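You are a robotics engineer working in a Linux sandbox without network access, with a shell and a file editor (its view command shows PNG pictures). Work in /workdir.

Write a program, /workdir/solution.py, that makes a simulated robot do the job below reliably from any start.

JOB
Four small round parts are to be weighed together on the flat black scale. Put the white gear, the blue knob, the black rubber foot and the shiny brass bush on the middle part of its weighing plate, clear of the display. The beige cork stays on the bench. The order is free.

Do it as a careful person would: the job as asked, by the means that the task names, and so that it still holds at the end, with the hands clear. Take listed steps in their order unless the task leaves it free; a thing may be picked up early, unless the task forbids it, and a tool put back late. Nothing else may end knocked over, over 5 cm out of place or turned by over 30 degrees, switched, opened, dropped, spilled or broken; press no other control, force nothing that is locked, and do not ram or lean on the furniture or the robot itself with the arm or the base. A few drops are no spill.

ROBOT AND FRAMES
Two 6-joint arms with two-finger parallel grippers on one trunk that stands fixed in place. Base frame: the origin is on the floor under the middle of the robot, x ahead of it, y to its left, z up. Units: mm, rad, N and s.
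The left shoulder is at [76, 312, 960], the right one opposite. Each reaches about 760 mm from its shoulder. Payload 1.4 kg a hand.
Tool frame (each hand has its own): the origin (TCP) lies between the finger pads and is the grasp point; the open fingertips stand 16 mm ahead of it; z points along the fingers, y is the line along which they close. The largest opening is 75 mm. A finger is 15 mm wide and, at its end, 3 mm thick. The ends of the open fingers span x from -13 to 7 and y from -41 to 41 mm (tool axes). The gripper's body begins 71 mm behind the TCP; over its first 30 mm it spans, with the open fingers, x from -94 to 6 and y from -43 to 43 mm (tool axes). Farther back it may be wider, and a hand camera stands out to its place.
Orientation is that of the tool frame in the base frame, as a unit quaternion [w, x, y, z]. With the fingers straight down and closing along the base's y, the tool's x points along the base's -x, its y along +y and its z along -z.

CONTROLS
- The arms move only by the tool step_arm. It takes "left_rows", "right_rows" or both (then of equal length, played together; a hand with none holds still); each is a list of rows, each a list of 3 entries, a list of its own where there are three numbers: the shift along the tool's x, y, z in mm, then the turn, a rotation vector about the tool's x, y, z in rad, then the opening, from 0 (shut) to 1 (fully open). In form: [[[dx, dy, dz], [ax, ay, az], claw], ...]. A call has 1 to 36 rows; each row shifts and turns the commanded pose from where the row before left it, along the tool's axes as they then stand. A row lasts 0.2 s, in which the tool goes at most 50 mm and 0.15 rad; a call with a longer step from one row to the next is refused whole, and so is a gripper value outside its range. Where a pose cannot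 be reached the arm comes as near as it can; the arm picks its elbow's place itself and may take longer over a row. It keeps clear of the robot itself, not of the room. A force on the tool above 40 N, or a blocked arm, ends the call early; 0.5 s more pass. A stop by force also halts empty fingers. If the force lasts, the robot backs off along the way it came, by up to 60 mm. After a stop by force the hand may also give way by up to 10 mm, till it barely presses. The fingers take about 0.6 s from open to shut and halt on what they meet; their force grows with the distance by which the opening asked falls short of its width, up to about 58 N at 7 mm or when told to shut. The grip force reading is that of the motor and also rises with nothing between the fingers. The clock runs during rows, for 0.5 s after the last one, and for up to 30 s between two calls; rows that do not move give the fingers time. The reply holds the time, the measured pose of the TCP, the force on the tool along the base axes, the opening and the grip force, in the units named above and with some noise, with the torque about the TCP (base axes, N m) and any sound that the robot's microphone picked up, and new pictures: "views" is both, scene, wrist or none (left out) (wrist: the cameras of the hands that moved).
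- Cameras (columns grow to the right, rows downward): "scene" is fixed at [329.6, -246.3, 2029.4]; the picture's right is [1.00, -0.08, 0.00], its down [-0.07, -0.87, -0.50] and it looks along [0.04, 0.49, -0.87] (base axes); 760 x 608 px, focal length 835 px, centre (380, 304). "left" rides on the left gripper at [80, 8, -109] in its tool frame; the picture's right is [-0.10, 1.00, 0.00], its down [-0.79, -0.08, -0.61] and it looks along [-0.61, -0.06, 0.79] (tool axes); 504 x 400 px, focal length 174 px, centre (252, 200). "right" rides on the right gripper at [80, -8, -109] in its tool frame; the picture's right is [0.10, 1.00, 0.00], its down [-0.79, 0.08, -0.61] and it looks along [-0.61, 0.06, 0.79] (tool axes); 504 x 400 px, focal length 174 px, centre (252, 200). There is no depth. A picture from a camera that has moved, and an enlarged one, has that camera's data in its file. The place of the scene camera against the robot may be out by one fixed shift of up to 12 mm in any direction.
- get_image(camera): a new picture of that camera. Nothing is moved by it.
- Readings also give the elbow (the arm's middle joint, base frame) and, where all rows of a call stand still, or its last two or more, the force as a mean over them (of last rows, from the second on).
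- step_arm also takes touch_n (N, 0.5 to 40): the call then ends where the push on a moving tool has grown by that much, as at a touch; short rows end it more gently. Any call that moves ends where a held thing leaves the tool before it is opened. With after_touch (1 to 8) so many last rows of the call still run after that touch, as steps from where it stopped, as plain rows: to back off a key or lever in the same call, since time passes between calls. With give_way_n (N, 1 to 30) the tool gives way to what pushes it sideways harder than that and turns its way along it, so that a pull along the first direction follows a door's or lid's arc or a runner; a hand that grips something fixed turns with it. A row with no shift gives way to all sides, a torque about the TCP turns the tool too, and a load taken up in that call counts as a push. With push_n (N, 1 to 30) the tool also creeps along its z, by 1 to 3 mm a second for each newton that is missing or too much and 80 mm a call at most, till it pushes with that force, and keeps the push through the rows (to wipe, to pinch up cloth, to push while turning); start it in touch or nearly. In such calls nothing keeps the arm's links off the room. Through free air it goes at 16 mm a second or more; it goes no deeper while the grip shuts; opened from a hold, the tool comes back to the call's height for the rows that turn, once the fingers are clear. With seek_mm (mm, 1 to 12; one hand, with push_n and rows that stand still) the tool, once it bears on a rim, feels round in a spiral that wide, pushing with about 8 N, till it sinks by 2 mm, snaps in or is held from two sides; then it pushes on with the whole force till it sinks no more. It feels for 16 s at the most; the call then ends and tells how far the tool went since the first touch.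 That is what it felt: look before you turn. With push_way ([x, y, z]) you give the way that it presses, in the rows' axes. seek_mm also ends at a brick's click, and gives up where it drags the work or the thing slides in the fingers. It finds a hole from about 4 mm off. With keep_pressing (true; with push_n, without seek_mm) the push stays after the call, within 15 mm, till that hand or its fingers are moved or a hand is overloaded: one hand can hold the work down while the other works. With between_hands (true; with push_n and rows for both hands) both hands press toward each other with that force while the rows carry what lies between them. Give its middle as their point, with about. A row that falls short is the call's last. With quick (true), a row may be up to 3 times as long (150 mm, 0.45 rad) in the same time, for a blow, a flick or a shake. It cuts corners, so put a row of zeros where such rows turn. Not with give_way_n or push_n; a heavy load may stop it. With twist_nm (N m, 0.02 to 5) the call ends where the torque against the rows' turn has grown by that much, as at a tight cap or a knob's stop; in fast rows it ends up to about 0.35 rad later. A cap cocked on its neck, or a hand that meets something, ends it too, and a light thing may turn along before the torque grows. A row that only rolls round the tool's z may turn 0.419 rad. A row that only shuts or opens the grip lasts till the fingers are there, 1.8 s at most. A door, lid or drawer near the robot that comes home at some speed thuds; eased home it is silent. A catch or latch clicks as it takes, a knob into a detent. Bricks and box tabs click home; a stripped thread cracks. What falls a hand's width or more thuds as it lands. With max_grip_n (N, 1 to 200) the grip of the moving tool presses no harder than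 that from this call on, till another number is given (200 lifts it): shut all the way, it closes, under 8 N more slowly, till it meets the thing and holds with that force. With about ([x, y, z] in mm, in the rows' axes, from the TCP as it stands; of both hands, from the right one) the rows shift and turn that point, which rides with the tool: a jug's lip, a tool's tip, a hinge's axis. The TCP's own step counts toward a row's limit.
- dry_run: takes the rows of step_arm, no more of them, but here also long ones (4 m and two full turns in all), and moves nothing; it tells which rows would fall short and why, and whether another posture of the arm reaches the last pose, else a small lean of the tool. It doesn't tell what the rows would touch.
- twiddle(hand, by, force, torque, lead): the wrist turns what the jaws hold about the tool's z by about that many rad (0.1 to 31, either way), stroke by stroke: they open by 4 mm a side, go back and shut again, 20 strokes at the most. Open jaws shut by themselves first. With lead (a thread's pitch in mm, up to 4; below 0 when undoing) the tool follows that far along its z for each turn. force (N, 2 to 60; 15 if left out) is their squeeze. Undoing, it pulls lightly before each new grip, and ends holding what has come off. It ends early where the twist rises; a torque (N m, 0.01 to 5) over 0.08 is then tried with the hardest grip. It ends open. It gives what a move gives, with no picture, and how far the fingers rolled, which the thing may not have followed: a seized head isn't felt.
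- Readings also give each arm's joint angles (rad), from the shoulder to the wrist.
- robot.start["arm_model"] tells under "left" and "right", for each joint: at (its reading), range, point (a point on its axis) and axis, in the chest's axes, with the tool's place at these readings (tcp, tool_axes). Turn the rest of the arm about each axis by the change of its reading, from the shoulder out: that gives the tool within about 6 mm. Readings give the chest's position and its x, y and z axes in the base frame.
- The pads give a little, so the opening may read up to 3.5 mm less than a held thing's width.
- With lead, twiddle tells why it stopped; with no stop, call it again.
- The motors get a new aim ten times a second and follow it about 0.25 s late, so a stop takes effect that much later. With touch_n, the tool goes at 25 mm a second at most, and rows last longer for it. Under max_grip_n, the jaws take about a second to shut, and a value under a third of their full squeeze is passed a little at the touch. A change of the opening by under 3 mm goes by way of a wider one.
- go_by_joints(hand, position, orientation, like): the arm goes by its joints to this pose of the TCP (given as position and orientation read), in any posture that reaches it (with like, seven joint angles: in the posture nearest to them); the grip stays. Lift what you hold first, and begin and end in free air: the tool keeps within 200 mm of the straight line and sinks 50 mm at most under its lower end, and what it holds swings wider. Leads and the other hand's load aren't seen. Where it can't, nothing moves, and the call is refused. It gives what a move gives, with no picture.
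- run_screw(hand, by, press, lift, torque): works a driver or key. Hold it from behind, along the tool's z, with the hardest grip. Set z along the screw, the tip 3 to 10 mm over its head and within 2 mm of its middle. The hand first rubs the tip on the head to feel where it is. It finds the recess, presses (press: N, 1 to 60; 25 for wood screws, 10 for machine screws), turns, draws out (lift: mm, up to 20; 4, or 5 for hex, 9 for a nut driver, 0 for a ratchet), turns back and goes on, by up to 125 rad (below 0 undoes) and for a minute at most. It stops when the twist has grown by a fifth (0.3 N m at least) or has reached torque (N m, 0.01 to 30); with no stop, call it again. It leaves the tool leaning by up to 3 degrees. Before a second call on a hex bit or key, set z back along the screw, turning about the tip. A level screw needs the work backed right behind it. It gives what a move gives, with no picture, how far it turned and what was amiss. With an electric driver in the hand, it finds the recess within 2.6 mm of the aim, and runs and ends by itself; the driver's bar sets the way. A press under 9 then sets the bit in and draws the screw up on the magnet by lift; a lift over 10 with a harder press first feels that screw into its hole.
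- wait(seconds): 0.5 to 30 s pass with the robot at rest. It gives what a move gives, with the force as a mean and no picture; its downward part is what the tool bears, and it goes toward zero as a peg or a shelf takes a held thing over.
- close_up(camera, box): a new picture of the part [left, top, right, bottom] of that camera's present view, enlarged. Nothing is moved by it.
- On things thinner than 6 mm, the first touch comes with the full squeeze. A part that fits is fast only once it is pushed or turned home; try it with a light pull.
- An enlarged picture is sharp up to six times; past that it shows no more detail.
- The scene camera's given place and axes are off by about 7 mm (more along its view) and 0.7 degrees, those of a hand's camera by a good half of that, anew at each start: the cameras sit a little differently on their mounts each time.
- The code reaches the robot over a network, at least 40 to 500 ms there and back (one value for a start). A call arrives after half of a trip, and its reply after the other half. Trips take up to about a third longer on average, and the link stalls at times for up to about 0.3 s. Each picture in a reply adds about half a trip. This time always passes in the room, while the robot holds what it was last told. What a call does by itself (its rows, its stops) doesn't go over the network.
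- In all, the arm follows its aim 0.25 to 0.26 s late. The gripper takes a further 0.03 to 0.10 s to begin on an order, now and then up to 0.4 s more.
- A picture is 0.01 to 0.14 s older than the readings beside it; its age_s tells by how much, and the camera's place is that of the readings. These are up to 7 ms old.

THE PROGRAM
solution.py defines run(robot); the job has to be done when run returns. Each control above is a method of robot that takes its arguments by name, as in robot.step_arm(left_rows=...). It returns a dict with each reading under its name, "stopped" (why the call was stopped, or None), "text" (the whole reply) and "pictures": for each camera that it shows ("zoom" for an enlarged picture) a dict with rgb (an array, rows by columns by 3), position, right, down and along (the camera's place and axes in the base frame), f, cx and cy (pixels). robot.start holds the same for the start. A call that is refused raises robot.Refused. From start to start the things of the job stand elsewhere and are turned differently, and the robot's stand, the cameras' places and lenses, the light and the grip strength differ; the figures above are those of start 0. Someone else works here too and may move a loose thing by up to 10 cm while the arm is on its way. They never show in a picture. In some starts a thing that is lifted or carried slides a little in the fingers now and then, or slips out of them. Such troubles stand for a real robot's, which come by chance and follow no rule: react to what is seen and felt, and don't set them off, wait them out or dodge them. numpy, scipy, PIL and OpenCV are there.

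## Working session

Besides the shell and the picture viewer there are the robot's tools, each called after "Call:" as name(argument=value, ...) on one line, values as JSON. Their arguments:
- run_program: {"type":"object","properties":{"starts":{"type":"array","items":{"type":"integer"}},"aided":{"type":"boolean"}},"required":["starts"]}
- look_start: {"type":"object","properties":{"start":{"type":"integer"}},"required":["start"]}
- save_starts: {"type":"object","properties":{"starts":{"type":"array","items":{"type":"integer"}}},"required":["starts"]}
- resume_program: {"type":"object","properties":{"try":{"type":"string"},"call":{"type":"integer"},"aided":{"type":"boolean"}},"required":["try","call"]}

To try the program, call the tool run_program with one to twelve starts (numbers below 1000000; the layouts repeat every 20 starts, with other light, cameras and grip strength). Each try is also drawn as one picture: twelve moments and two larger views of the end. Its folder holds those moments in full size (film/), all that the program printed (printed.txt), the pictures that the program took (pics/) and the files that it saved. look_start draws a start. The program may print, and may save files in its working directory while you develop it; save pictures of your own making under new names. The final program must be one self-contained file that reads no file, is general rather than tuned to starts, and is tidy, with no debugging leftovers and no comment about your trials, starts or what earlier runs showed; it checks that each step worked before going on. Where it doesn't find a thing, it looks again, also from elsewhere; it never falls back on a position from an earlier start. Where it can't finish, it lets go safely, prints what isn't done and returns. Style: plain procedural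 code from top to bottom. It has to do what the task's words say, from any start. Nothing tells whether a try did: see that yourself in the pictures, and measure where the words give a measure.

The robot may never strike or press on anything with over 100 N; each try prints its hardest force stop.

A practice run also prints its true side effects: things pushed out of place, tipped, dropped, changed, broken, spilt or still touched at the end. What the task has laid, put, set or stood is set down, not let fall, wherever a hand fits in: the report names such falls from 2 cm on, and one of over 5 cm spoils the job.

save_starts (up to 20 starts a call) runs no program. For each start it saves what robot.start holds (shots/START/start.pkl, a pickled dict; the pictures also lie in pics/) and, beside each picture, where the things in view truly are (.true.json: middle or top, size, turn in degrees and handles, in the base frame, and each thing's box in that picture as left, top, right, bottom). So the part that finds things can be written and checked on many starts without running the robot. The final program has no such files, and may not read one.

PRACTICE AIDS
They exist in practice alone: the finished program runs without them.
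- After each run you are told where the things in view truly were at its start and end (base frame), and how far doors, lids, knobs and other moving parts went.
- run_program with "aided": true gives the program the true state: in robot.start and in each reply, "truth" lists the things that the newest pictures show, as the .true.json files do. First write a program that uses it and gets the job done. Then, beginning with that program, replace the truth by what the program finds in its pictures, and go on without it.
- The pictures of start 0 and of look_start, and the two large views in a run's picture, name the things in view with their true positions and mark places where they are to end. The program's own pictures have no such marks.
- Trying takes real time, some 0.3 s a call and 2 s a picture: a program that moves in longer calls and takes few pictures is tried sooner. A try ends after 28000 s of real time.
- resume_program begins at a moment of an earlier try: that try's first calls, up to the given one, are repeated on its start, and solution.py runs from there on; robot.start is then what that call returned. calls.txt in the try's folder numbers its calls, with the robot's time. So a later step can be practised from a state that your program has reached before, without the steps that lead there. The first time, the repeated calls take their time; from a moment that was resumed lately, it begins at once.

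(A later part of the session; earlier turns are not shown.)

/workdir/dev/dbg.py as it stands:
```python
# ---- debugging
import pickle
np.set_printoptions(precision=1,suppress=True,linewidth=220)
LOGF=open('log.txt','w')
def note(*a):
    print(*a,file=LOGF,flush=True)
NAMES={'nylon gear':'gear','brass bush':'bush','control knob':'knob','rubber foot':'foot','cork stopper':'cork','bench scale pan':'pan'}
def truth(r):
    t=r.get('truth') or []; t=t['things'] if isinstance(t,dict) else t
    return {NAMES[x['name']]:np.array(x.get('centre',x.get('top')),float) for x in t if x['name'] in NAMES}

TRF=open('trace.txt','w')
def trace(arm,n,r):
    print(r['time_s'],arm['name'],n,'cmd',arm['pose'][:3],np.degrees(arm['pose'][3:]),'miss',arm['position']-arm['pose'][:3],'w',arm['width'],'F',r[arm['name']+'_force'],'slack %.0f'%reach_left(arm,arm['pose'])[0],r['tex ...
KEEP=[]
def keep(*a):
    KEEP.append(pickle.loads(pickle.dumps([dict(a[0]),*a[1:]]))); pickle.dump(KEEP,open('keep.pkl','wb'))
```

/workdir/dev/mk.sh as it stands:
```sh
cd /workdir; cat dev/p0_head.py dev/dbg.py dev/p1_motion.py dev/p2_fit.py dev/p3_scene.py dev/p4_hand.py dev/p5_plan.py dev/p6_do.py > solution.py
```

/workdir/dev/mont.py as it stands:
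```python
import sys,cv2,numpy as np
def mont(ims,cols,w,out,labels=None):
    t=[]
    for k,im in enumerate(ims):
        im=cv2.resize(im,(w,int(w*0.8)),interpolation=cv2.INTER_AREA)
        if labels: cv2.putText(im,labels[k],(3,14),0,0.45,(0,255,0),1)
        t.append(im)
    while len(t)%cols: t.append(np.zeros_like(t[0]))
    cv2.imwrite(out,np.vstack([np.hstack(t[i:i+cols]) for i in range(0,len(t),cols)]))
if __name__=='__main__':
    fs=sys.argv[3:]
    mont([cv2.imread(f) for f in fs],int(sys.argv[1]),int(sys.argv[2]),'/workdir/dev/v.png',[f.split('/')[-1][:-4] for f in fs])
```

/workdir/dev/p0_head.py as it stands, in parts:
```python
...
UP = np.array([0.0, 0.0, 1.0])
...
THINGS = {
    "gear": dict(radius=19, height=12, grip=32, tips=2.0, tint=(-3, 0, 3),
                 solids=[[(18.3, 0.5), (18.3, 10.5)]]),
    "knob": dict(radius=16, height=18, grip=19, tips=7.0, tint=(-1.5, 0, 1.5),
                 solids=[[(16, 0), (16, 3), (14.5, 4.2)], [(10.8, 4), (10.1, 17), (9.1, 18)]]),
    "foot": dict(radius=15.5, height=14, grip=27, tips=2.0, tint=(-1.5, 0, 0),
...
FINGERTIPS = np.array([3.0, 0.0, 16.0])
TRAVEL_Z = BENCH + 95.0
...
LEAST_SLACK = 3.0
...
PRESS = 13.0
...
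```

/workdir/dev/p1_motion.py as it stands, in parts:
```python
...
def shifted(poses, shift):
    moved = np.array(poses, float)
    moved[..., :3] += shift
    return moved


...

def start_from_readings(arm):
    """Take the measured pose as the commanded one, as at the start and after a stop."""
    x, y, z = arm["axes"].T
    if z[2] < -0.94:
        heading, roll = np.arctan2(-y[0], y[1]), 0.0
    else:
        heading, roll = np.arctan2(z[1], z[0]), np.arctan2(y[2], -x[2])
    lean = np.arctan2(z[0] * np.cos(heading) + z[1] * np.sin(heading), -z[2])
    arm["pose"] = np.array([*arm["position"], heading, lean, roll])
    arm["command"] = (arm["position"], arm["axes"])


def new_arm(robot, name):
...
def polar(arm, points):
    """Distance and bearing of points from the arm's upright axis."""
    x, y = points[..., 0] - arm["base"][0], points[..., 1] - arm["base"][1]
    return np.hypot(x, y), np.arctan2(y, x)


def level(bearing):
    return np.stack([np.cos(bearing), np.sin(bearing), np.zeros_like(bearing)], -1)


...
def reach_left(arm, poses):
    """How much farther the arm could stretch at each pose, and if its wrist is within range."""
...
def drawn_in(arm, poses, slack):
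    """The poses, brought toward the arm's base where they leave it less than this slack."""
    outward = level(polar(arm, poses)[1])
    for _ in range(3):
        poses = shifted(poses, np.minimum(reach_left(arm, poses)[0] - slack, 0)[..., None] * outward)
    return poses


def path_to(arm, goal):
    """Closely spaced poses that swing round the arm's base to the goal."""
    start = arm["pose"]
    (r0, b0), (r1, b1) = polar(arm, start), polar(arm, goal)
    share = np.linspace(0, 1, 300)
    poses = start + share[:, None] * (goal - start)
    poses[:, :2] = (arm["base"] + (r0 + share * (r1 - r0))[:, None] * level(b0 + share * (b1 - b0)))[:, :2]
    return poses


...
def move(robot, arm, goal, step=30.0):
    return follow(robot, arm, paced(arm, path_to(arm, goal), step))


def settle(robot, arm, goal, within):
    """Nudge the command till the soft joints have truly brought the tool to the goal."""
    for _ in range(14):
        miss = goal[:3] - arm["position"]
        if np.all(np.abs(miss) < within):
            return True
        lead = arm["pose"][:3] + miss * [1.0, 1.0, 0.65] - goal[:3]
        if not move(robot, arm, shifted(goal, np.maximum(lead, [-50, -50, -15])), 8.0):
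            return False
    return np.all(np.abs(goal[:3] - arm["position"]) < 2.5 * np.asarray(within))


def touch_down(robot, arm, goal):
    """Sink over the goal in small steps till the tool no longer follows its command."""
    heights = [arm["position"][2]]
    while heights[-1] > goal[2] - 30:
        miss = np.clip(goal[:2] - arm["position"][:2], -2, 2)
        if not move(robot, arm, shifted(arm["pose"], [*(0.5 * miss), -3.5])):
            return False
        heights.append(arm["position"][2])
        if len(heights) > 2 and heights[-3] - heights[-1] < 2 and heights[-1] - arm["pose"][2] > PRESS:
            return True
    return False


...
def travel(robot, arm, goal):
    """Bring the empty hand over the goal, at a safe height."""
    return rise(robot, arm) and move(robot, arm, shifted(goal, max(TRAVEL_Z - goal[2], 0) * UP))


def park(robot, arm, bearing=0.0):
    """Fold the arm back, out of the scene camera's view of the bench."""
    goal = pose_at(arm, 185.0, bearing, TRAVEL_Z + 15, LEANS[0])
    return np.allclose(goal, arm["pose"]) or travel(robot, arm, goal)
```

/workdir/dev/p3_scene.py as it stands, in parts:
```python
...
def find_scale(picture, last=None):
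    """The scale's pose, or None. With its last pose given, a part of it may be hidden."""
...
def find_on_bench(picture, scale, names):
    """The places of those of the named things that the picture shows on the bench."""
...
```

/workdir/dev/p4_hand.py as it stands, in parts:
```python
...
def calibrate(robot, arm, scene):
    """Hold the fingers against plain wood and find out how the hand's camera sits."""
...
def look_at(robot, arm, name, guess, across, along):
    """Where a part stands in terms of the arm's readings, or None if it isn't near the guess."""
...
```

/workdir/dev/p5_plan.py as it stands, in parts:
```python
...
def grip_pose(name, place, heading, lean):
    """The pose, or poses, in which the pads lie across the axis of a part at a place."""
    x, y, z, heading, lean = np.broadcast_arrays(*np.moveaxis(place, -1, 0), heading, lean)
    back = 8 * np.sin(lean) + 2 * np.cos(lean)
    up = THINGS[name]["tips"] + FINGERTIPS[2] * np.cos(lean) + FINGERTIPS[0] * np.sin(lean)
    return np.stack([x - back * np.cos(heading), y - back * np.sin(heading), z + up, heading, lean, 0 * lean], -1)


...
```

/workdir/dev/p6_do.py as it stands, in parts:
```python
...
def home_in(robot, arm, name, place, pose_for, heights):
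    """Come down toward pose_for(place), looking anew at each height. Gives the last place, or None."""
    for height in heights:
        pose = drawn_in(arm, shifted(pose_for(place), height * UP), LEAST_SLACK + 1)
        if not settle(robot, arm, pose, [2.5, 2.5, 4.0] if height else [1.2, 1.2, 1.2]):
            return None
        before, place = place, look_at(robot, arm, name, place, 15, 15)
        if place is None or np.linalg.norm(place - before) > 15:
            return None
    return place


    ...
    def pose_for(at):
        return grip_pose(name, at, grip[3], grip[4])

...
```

Call:
run_program(starts=[16], aided=true)

```text
start 16: the program ran to its end; ended at 341 s after 229 calls; force stops 0; side effects: none; picture: runs/014_start16/film.png
truly, at the start (base frame, mm): nylon gear middle [620.0, 431.0, 926.0], turned -3.0 degrees; bench scale pan top [613.0, 130.0, 938.0], turned -90.0 degrees; brass bush middle [440.0, 39.0, 929.0], turned 69.0 degrees; control knob middle [782.0, 322.0, 929.0], turned 96.0 degrees; rubber foot middle [366.0, 338.0, 927.0], turned -57.0 degrees; bench scale tare button middle [509.0, 75.0, 939.0], slid to -0.0 (shut 0.0, open 2.0); bench scale middle [595.0, 130.0, 929.0], turned -90.0 degrees; printer start button middle [310.0, 646.0, 967.0], slid to -0.0 (shut 0.0, open 3.0); printer door middle [186.0, 643.0, 1170.0], turned to 0.0 degrees (shut 0.0, open 115.0); printer heater dial middle [50.0, 641.0, 956.0], turned to 0.0 degrees (shut 0.0, open 90.0)
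truly, at the end (base frame, mm): bench scale pan top [613.0, 130.0, 938.0], turned -90.0 degrees; brass bush middle [440.0, 39.0, 929.0], turned 69.0 degrees; control knob middle [782.0, 322.0, 929.0], turned 96.0 degrees; rubber foot middle [366.0, 338.0, 927.0], turned -57.0 degrees; bench scale middle [595.0, 130.0, 929.0], turned -90.0 degrees; bench scale tare button middle [509.0, 75.0, 939.0], slid to -0.0 (shut 0.0, open 2.0); computer mouse middle [882.0, 642.0, 939.0], turned -98.0 degrees; cork stopper middle [635.0, -50.0, 931.0], turned -90.0 degrees; hand controller middle [1015.0, -53.0, 1026.0], turned -90.0 degrees
truly, parts that move: bench scale tare button slides from 0 (shut) to 2 (open) mm: -0 at the start, -0 to -0 on the way, -0 at the end; printer start button slides from 0 (shut) to 3 (open) mm: -0 at the start, -0 to -0 on the way, -0 at the end; printer door turns from 0 (shut) to 115 (open) degrees: 0 at the start, 0 to 0 on the way, 0 at the end; printer heater dial turns from 0 (shut) to 90 (open) degrees: 0 at the start, 0 to 0 on the way, 0 at the end
```

```bash
cd /workdir && cat runs/014_start16/log.txt
```

```text
47 0 0 25 True z [4.8 4.8 4.8 4.9 4.9 4.9 4.9 4.9 4.9 4.9 4.9 4.9 4.9] F 8 jptp [0.  0.1 0.  0.1 0.  0.  0. ] 1.12
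    zero rows [4.9 4.9 4.9 4.9 4.9]
47 0 0 12 True z [5.1 5.1 5.1 5.1 5.2 5.2 5.2 5.2 5.2 5.2 5.2 5.3 5.3] F 10 jptp [0.  0.2 0.  0.4 0.2 0.  0. ] 1.12
    zero rows [5.3 5.3 5.3 5.3 5.3]
47 0 0 7 True z [4.7 4.7 4.8 4.8 5.2 5.2 5.2 5.2 5.2 5.2 5.2 5.3 5.3] F 16 jptp [0.  0.3 0.  0.5 0.2 0.  0. ] 1.13
    zero rows [5.3 5.2 5.2 5.2 5.2]
47 0 0 3.5 True z [-0.5  2.3  2.4  2.5  2.5  2.6  2.7  2.7  2.8  2.8  3.2  3.2  3.3] F 10 jptp [0.  0.  0.  0.2 0.  0.  0. ] 1.14
    zero rows [3.3 3.4 3.4 3.5 3.5]
62 -84 0 25 True z [7.3 7.3 7.3 7.3 7.4 7.4 7.4 7.4 7.4 7.4 7.4 7.4 7.4] F 9 jptp [0.1 0.  0.  0.2 0.  0.  0. ] 1.13
    zero rows [7.4 7.4 7.4 7.3 7.2]
62 -84 0 12 True z [8.1 8.1 8.1 8.  8.  8.  8.  7.9 7.9 7.9 7.8 7.8 7.8] F 7 jptp [0.  0.  0.  0.1 0.1 0.1 0. ] 1.12
    zero rows [7.7 7.7 7.6 7.7 7.6]
62 -84 0 7 True z [3.9 4.  4.1 4.2 4.3 4.4 4.5 4.6 4.6 4.7 4.8 4.8 4.9] F 14 jptp [0.  0.1 0.  0.2 0.  0.  0. ] 1.12
    zero rows [5.  5.2 5.3 5.3 5.4]
62 -84 0 3.5 True z [4.8 8.6 8.7 8.7 8.8 8.8 8.8 8.9 8.9 8.9 8.9 9.  9. ] F 12 jptp [0.  0.1 0.  0.2 0.1 0.  0. ] 1.13
    zero rows [9. 9. 9. 9. 9.]
62 -84 14 25 True z [6.2 6.3 6.3 6.3 6.3 6.3 6.3 6.4 6.4 6.4 6.4 6.4 6.4] F 9 jptp [0.1 0.1 0.  0.1 0.1 0.1 0. ] 1.13
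    zero rows [6.4 6.4 6.4 6.5 6.5]
62 -84 14 12 True z [6.9 6.9 6.9 6.9 6.9 7.  7.  7.  7.  7.  7.  7.  7. ] F 10 jptp [0.  0.1 0.  0.1 0.  0.  0. ] 1.12
    zero rows [7.  7.  7.  7.  6.9]
62 -84 14 7 True z [6.5 6.1 6.  5.9 5.8 5.8 5.7 5.6 5.6 5.5 5.4 5.4 5.1] F 2 jptp [0. 0. 0. 0. 0. 0. 0.] 1.13
    zero rows [5.  4.9 4.8 4.7 4.7]
62 -84 14 3.5 True z [-0.6  3.9  4.   4.1  4.2  4.3  4.3  4.4  4.4  4.4  4.5  4.5  4.6] F 12 jptp [0.  0.1 0.  0.2 0.  0.  0. ] 1.12
    zero rows [4.6 4.7 4.8 4.8 4.9]
```

```bash
cd /workdir && cat > dev/simband.py <<'E'
import numpy as np
rng=np.random.default_rng(0)
A,B=264,252.2
def hand(l): return np.array([240.3*np.sin(l)-44*np.cos(l),-240.3*np.cos(l)-44*np.sin(l)])
def slack(p): return A+B-np.linalg.norm(p[:2]-hand(p[2])-[20,960])
def ik(p):
    w=p[:2]-hand(p[2])-[20,960]; s=np.linalg.norm(w); a=np.arctan2(w[1],w[0])
    q1=a+np.arccos((s*s+A*A-B*B)/(2*s*A)); q2=a-np.arccos((s*s+B*B-A*A)/(2*s*B))
    return np.array([q1,q2-q1,p[2]-q2])
def fk(q):
    c=np.cumsum(q); return np.r_[np.array([20+A*np.cos(c[0])+B*np.cos(c[1]),960+A*np.sin(c[0])+B*np.sin(c[1])])+hand(c[2]),c[2]]
def din(p,s=3):
    p=p.copy()
    for _ in range(4): p[0]+=min(slack(p)-s,0)
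    return p
def trial(rule,sl,lean):
    b=np.radians(rng.uniform([.5,.3,.3],[1.4,1.1,1.8]))
    g=din(np.array([800,950,lean]),sl); cmd=din(g+[0,65,0]); q=ik(cmd)+b*rng.uniform(-1,1,3); N=0; low=0
    for h,tol in ((25,[3,4]),(0,[1.5,1.2])):
        goal=din(g+[rng.normal()*3,h,0],4)
        for k in range(14):
            m=goal-fk(q)
            if np.all(abs(m[:2])<tol): break
            new=din(rule(cmd,m,goal,slack(cmd))); N+=1
            for t in np.linspace(0,1,6)[1:]:
                c=ik(din(cmd+t*(new-cmd))); q=np.clip(q,c-b,c+b)
            cmd=new
            if h==0: low=min(low,fk(q)[1]-goal[1])
    return N,*abs(goal-fk(q))[:2],-low
R={'now':lambda c,m,g,s:c+m*[1,.65,0],'full.8':lambda c,m,g,s:c+m*.8,'full1':lambda c,m,g,s:c+m,
 'soft':lambda c,m,g,s:c+m*[1,.8,0]*np.clip(s/45,0.2,0.9)}
for sl in (8,15,30,80,200):
    for n,r in R.items():
        X=np.array([trial(r,sl,np.radians(45)) for _ in range(150)])
        print(sl,n.ljust(7),'calls %.1f'%X[:,0].mean(),'err95',np.percentile(X[:,1:],95,axis=0).round(1))
E
python3 dev/simband.py
```

```text
8 now     calls 16.2 err95 [ 8.2 19.2 19.6]
8 full.8  calls 5.4 err95 [ 0.4  1.2 15. ]
8 full1   calls 6.3 err95 [ 0.8  1.1 18.2]
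8 soft    calls 27.5 err95 [4.4 2.6 0. ]
15 now     calls 15.0 err95 [ 8.6 19.4 19.4]
15 full.8  calls 5.7 err95 [ 0.3  1.1 20.4]
15 full1   calls 5.2 err95 [ 0.7  0.9 24.8]
15 soft    calls 24.6 err95 [0.7 1.6 0. ]
30 now     calls 9.1 err95 [ 7.8 18.6 18.6]
30 full.8  calls 4.4 err95 [0.3 1.1 0. ]
30 full1   calls 3.8 err95 [0.4 1.  1.8]
30 soft    calls 18.0 err95 [0.1 1.2 0. ]
80 now     calls 7.3 err95 [0.5 1.1 3.8]
80 full.8  calls 5.8 err95 [0.3 1.1 6.3]
80 full1   calls 4.7 err95 [0.7 1.1 9. ]
80 soft    calls 6.5 err95 [1.1 1.2 3.5]
200 now     calls 6.8 err95 [0.1 1.2 0. ]
200 full.8  calls 4.8 err95 [0.5 1.1 0. ]
200 full1   calls 3.3 err95 [0.9 0.8 0.8]
200 soft    calls 6.1 err95 [0.1 0.9 0. ]
```

```bash
cd /workdir && python3 - <<'E'
s=open('dev/simband.py').read()
s=s.replace("if np.all(abs(m[:2])<tol): break","if np.all(abs(m[:2])<tol) and abs(m[2])<LT: break")
s=s[:s.index("R={")]+'''
R={'full.6':lambda c,m,g,s:c+m*.6,'full.8':lambda c,m,g,s:c+m*.8,'lim':lambda c,m,g,s:c+m*(0.5 if abs(m[1])>6 else 1.0),'joint':lambda c,m,g,s:fk(ik(c)+.8*(ik(g)-ik(g-m)))}
for LT in (1,0.015):
  for sl in (5,10,20,80):
    out=f'{LT} {sl} '
    for n,r in R.items():
        X=np.array([trial(r,sl,np.radians(45)) for _ in range(150)])
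        out+=f'| {n} {X[:,0].mean():.1f} {np.percentile(X[:,1:],95,axis=0).round(1)}'
    print(out)
'''
exec(s)
E
```

```text
1 5 | full.6 8.0 [0.4 1.1 0. ]| full.8 5.6 [0.5 1.1 8.3]| lim 8.6 [0.3 0.7 5.3]| joint 4.9 [0.9 1.2 2.8]
1 10 | full.6 7.8 [ 1.   1.1 12.2]| full.8 5.6 [ 0.2  1.1 16.9]| lim 8.5 [ 1.2  0.9 12. ]| joint 5.6 [ 0.9  1.2 15.9]
1 20 | full.6 8.2 [ 0.6  1.3 13. ]| full.8 5.4 [ 0.3  1.1 19.3]| lim 7.8 [ 0.5  0.8 13. ]| joint 5.2 [ 0.4  1.1 19.4]
1 80 | full.6 8.8 [0.6 1.2 4.3]| full.8 5.8 [0.3 1.1 6.3]| lim 9.1 [0.1 0.9 5.9]| joint 5.9 [0.3 1.1 4.9]
0.015 5 | full.6 8.0 [0.4 1.1 4.4]| full.8 5.4 [0.4 1.2 5.1]| lim 8.4 [0.3 0.8 4.3]| joint 4.9 [0.9 1.1 0.8]
0.015 10 | full.6 7.7 [ 0.5  1.1 11.1]| full.8 5.6 [ 0.4  1.2 15.4]| lim 8.3 [ 1.   0.8 14.1]| joint 5.9 [ 0.6  1.2 18. ]
0.015 20 | full.6 8.1 [ 0.5  1.2 14.2]| full.8 5.6 [ 0.2  1.1 18.9]| lim 7.9 [ 0.3  0.5 11.8]| joint 5.4 [ 0.2  1.1 19. ]
0.015 80 | full.6 8.5 [0.7 1.2 2.5]| full.8 5.9 [0.4 1.1 4.8]| lim 9.3 [0.1 1.  4.6]| joint 5.8 [1.  1.1 3.3]
```

```bash
cd /workdir && python3 - <<'E'
s=open('dev/simband.py').read()
s=s[:s.index("R={")]+'''
R={'z.5':lambda c,m,g,s:c+m*[1,.5,1],'z.65':lambda c,m,g,s:c+m*[1,.65,1],'clip7':lambda c,m,g,s:c+np.array([m[0],max(m[1]*.8,-7),m[2]]),'mix':lambda c,m,g,s:c+np.array([m[0],max(m[1],0.4*m[1]-1),m[2]])}
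for sl in (5,10,15,20,30,80):
    out=f'{sl} '
    for n,r in R.items():
        X=np.array([trial(r,sl,np.radians(45)) for _ in range(150)])
        out+=f'| {n} {X[:,0].mean():.1f} {np.percentile(X[:,1:],95,axis=0).round(1)}'
    print(out)
'''
exec(s)
E
```

```text
5 | z.5 14.2 [ 4.8 10.1 18.8]| z.65 12.2 [ 2.4 10.  16.4]| clip7 16.3 [ 1.5  5.6 16.8]| mix 11.5 [ 1.   1.1 15.6]
10 | z.5 13.2 [ 3.7 12.3 19.2]| z.65 11.9 [ 2.2 10.  16.7]| clip7 13.9 [ 1.2  3.8 17.7]| mix 8.6 [ 0.4  1.  15.5]
15 | z.5 12.5 [ 2.1 10.7 14.3]| z.65 10.5 [ 1.1  4.1 15.5]| clip7 12.3 [ 0.8  1.2 11.9]| mix 7.8 [ 0.4  1.1 10.1]
20 | z.5 11.0 [ 0.9  4.4 11.4]| z.65 9.0 [ 0.9  1.7 11. ]| clip7 11.4 [ 0.9  1.1 11.1]| mix 8.1 [0.3 1.1 8.5]
30 | z.5 9.0 [1.  1.9 7.4]| z.65 5.9 [0.1 1.2 0. ]| clip7 10.8 [0.5 1.4 8.6]| mix 8.8 [0.1 1.1 5.1]
80 | z.5 11.2 [0.  1.2 1. ]| z.65 8.7 [0.4 1.2 2.6]| clip7 12.0 [0.2 1.2 0.6]| mix 10.4 [0.1 1.1 4.3]
```

```bash
cd /workdir && python3 - <<'E'
p=open('dev/p1_motion.py').read()
old=p[p.index("def settle("):p.index("def touch_down(")]
new='''def settle(robot, arm, goal, within):
    """Nudge the command till the soft joints have truly brought the tool to the goal."""
    for _ in range(14):
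        miss = goal - [*arm["position"], goal[3], lean_toward(arm, goal[3]), goal[5]]
        if np.all(np.abs(miss[:3]) < within):
            return True
        lead = (arm["pose"] + 0.7 * miss - goal) * [1, 1, 1, 0, 1, 0]
        lead = np.clip(lead, [-50, -50, -PRESS - 3, 0, -0.1, 0], [50, 50, 90, 0, 0.1, 0])
        if not move(robot, arm, goal + lead, 8.0):
            return False
    return np.all(np.abs(goal[:3] - arm["position"]) < 2.5 * np.asarray(within))


'''
p=p.replace(old,new)
p=p.replace('''def start_from_readings(arm):''','''def lean_toward(arm, heading):
    return np.arctan2(arm["axes"][:, 2] @ level(heading), -arm["axes"][2, 2])


def start_from_readings(arm):''')
p=p.replace('''    lean = np.arctan2(z[0] * np.cos(heading) + z[1] * np.sin(heading), -z[2])
    arm["pose"] = np.array([*arm["position"], heading, lean, roll])''','''    arm["pose"] = np.array([*arm["position"], heading, lean_toward(arm, heading), roll])''')
p=p.replace('''def path_to(''','''def above(arm, pose, height):
    """A pose so far over this one, in which an outstretched arm is stretched no farther."""
    return drawn_in(arm, shifted(pose, height * UP), np.clip(reach_left(arm, pose)[0], LEAST_SLACK + 1, 40))


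def path_to(''')
p=p.replace("move(robot, arm, shifted(goal, max(TRAVEL_Z - goal[2], 0) * UP))","move(robot, arm, above(arm, goal, max(TRAVEL_Z - goal[2], 0)))")
open('dev/p1_motion.py','w').write(p)
p=open('dev/p6_do.py').read()
p=p.replace('''        pose = drawn_in(arm, shifted(pose_for(place), height * UP), LEAST_SLACK + 1)
''','''        pose = above(arm, pose_for(place), height)
''')
open('dev/p6_do.py','w').write(p)
E
cat > dev/x_cam.py <<'E'
def run(robot):
    arms=[new_arm(robot,n) for n in ('left','right')]
    for a in arms: park(robot,a)
    r=robot.get_image(camera='scene'); scene=r['pictures']['scene']
    scale=find_scale(scene); F=find_on_bench(scene,scale,list(THINGS))
    arm=arms[0]; calibrate(robot,arm,scene); note('mount',arm['mount'])
    P=F['knob']+10*UP
    for lean in (48,54,58,63):
        p=grip_pose('knob',P,polar(arm,P)[1],np.radians(lean))
        travel(robot,arm,p); P=look_at(robot,arm,'knob',P,40,35)
        p=grip_pose('knob',P,polar(arm,P)[1],np.radians(lean))
        settle(robot,arm,above(arm,p,30),3)
        touch_down(robot,arm,p)
        Q=look_at(robot,arm,'knob',P,20,20)
        if Q is None: continue
        h=lambda v:round((arm['position']+arm['axes']@v-Q)[2],1)
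        note(lean,'meas lean %.1f'%np.degrees(lean_toward(arm,p[3])),'tips',h(FINGERTIPS),'cam',h([87,9,-118]))
E
cat dev/p0_head.py dev/dbg.py dev/p1_motion.py dev/p2_fit.py dev/p3_scene.py dev/p4_hand.py dev/p5_plan.py dev/x_cam.py > solution.py
```

```text
(no output)
```

Call:
run_program(starts=[15,35,7], aided=true)

```text
start 15: the program ran to its end; ended at 148 s after 81 calls; force stops 0; side effects: none; picture: runs/015_start15/film.png
truly, at the start (base frame, mm): nylon gear middle [446.0, 337.0, 926.0], turned -120.0 degrees; bench scale pan top [578.0, -19.0, 938.0], turned -90.0 degrees; brass bush middle [341.0, -153.0, 929.0], turned -6.0 degrees; control knob middle [684.0, 288.0, 929.0], turned -43.0 degrees; rubber foot middle [540.0, 140.0, 927.0], turned 165.0 degrees; printer start button middle [310.0, 646.0, 967.0], slid to -0.0 (shut 0.0, open 3.0); printer door middle [186.0, 643.0, 1170.0], turned to 0.0 degrees (shut 0.0, open 115.0); printer heater dial middle [50.0, 641.0, 956.0], turned to 0.0 degrees (shut 0.0, open 90.0); filament printer middle [219.0, 840.0, 1171.0], turned 0.0 degrees; build plate middle [180.0, 851.0, 1018.0], slid to -0.0 (shut 0.0, open 200.0); print head middle [180.0, 809.0, 1282.0], slid to 0.0 (shut -100.0, open 100.0); filament spool middle [407.0, 870.0, 1184.0], turned 0.0 degrees
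truly, at the end (base frame, mm): nylon gear middle [446.0, 337.0, 926.0], turned -120.0 degrees; bench scale pan top [578.0, -19.0, 938.0], turned -90.0 degrees; brass bush middle [341.0, -153.0, 929.0], turned -6.0 degrees; control knob middle [684.0, 288.0, 929.0], turned -43.0 degrees; rubber foot middle [540.0, 140.0, 927.0], turned 165.0 degrees; bench scale middle [560.0, -19.0, 929.0], turned -90.0 degrees; bench scale tare button middle [474.0, -74.0, 939.0], slid to -0.0 (shut 0.0, open 2.0); cork stopper middle [600.0, -199.0, 931.0], turned -90.0 degrees
truly, parts that move: printer start button slides from 0 (shut) to 3 (open) mm: -0 at the start, -0 to -0 on the way, -0 at the end; printer door turns from 0 (shut) to 115 (open) degrees: 0 at the start, 0 to 0 on the way, 0 at the end; printer heater dial turns from 0 (shut) to 90 (open) degrees: 0 at the start, 0 to 0 on the way, 0 at the end; build plate slides from 0 (shut) to 200 (open) mm: -0 at the start, -0 to -0 on the way, -0 at the end; print head slides from -100 (shut) to 100 (open) mm: 0 at the start, 0 to 0 on the way, 0 at the end; bench scale tare button slides from 0 (shut) to 2 (open) mm: -0 at the start, -0 to -0 on the way, -0 at the end

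start 35: the program ran to its end; ended at 156 s after 81 calls; force stops 0; side effects: none; picture: runs/015_start35/film.png
truly, at the start (base frame, mm): nylon gear middle [446.0, 337.0, 926.0], turned -120.0 degrees; bench scale pan top [578.0, -19.0, 938.0], turned -90.0 degrees; brass bush middle [341.0, -153.0, 929.0], turned -6.0 degrees; control knob middle [684.0, 288.0, 929.0], turned -43.0 degrees; rubber foot middle [540.0, 140.0, 927.0], turned 165.0 degrees; printer start button middle [310.0, 646.0, 967.0], slid to -0.0 (shut 0.0, open 3.0); printer door middle [186.0, 643.0, 1170.0], turned to 0.0 degrees (shut 0.0, open 115.0); printer heater dial middle [50.0, 641.0, 956.0], turned to 0.0 degrees (shut 0.0, open 90.0); filament printer middle [219.0, 840.0, 1171.0], turned 0.0 degrees; build plate middle [180.0, 851.0, 1018.0], slid to -0.0 (shut 0.0, open 200.0)
truly, at the end (base frame, mm): nylon gear middle [446.0, 337.0, 926.0], turned -120.0 degrees; bench scale pan top [578.0, -19.0, 938.0], turned -90.0 degrees; brass bush middle [341.0, -153.0, 929.0], turned -6.0 degrees; control knob middle [684.0, 288.0, 929.0], turned -43.0 degrees; rubber foot middle [540.0, 140.0, 927.0], turned 165.0 degrees; bench scale middle [560.0, -19.0, 929.0], turned -90.0 degrees; bench scale tare button middle [474.0, -74.0, 939.0], slid to -0.0 (shut 0.0, open 2.0); cork stopper middle [600.0, -199.0, 931.0], turned -90.0 degrees; computer mouse middle [882.0, 642.0, 939.0], turned -98.0 degrees
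truly, parts that move: printer start button slides from 0 (shut) to 3 (open) mm: -0 at the start, -0 to -0 on the way, -0 at the end; printer door turns from 0 (shut) to 115 (open) degrees: 0 at the start, 0 to 0 on the way, 0 at the end; printer heater dial turns from 0 (shut) to 90 (open) degrees: 0 at the start, 0 to 0 on the way, 0 at the end; build plate slides from 0 (shut) to 200 (open) mm: -0 at the start, -0 to -0 on the way, -0 at the end; bench scale tare button slides from 0 (shut) to 2 (open) mm: -0 at the start, -0 to -0 on the way, -0 at the end

start 7: the program ran to its end; ended at 160 s after 81 calls; force stops 0; side effects: none; picture: runs/015_start7/film.png
truly, at the start (base frame, mm): nylon gear middle [410.0, 244.0, 926.0], turned -121.0 degrees; bench scale pan top [578.0, 8.0, 938.0], turned -90.0 degrees; brass bush middle [376.0, 110.0, 929.0], turned -72.0 degrees; control knob middle [650.0, 272.0, 929.0], turned -59.0 degrees; rubber foot middle [452.0, 139.0, 927.0], turned -1.0 degrees; printer start button middle [310.0, 646.0, 967.0], slid to -0.0 (shut 0.0, open 3.0); printer door middle [186.0, 643.0, 1170.0], turned to 0.0 degrees (shut 0.0, open 115.0); bench scale tare button middle [474.0, -47.0, 939.0], slid to -0.0 (shut 0.0, open 2.0); bench scale middle [560.0, 8.0, 929.0], turned -90.0 degrees; printer heater dial middle [50.0, 641.0, 956.0], turned to 0.0 degrees (shut 0.0, open 90.0)
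truly, at the end (base frame, mm): nylon gear middle [410.0, 244.0, 926.0], turned -121.0 degrees; bench scale pan top [578.0, 8.0, 938.0], turned -90.0 degrees; brass bush middle [376.0, 110.0, 929.0], turned -72.0 degrees; control knob middle [650.0, 272.0, 929.0], turned -59.0 degrees; rubber foot middle [452.0, 139.0, 927.0], turned -1.0 degrees; bench scale middle [560.0, 8.0, 929.0], turned -90.0 degrees; bench scale tare button middle [474.0, -47.0, 939.0], slid to -0.0 (shut 0.0, open 2.0); cork stopper middle [600.0, -172.0, 931.0], turned -90.0 degrees; computer mouse middle [882.0, 642.0, 939.0], turned -98.0 degrees
truly, parts that move: printer start button slides from 0 (shut) to 3 (open) mm: -0 at the start, -0 to -0 on the way, -0 at the end; printer door turns from 0 (shut) to 115 (open) degrees: 0 at the start, 0 to 0 on the way, 0 at the end; bench scale tare button slides from 0 (shut) to 2 (open) mm: -0 at the start, -0 to -0 on the way, -0 at the end; printer heater dial turns from 0 (shut) to 90 (open) degrees: 0 at the start, 0 to 0 on the way, 0 at the end
```

```bash
cd /workdir && grep -v "^look" runs/015*/log.txt; python3 dev/mont.py 4 380 $(for s in 15 35 7; do ls runs/015_start$s/pics/*zoom.png | sed -n '3p;5p;7p;9p'; done)
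```

```text
runs/015_start15/log.txt:mount [-7.5 -1.7 10.6]
runs/015_start15/log.txt:48 meas lean 49.0 tips 3.6 cam 28.1
runs/015_start35/log.txt:mount [-3.4 -0.8 -1.2]
runs/015_start35/log.txt:48 meas lean 48.8 tips 3.1 cam 28.2
runs/015_start7/log.txt:mount [-7.3  0.2  5.2]
runs/015_start7/log.txt:48 meas lean 49.0 tips 2.5 cam 26.9
runs/015_start7/log.txt:63 meas lean 63.8 tips 29.4 cam 13.3
```

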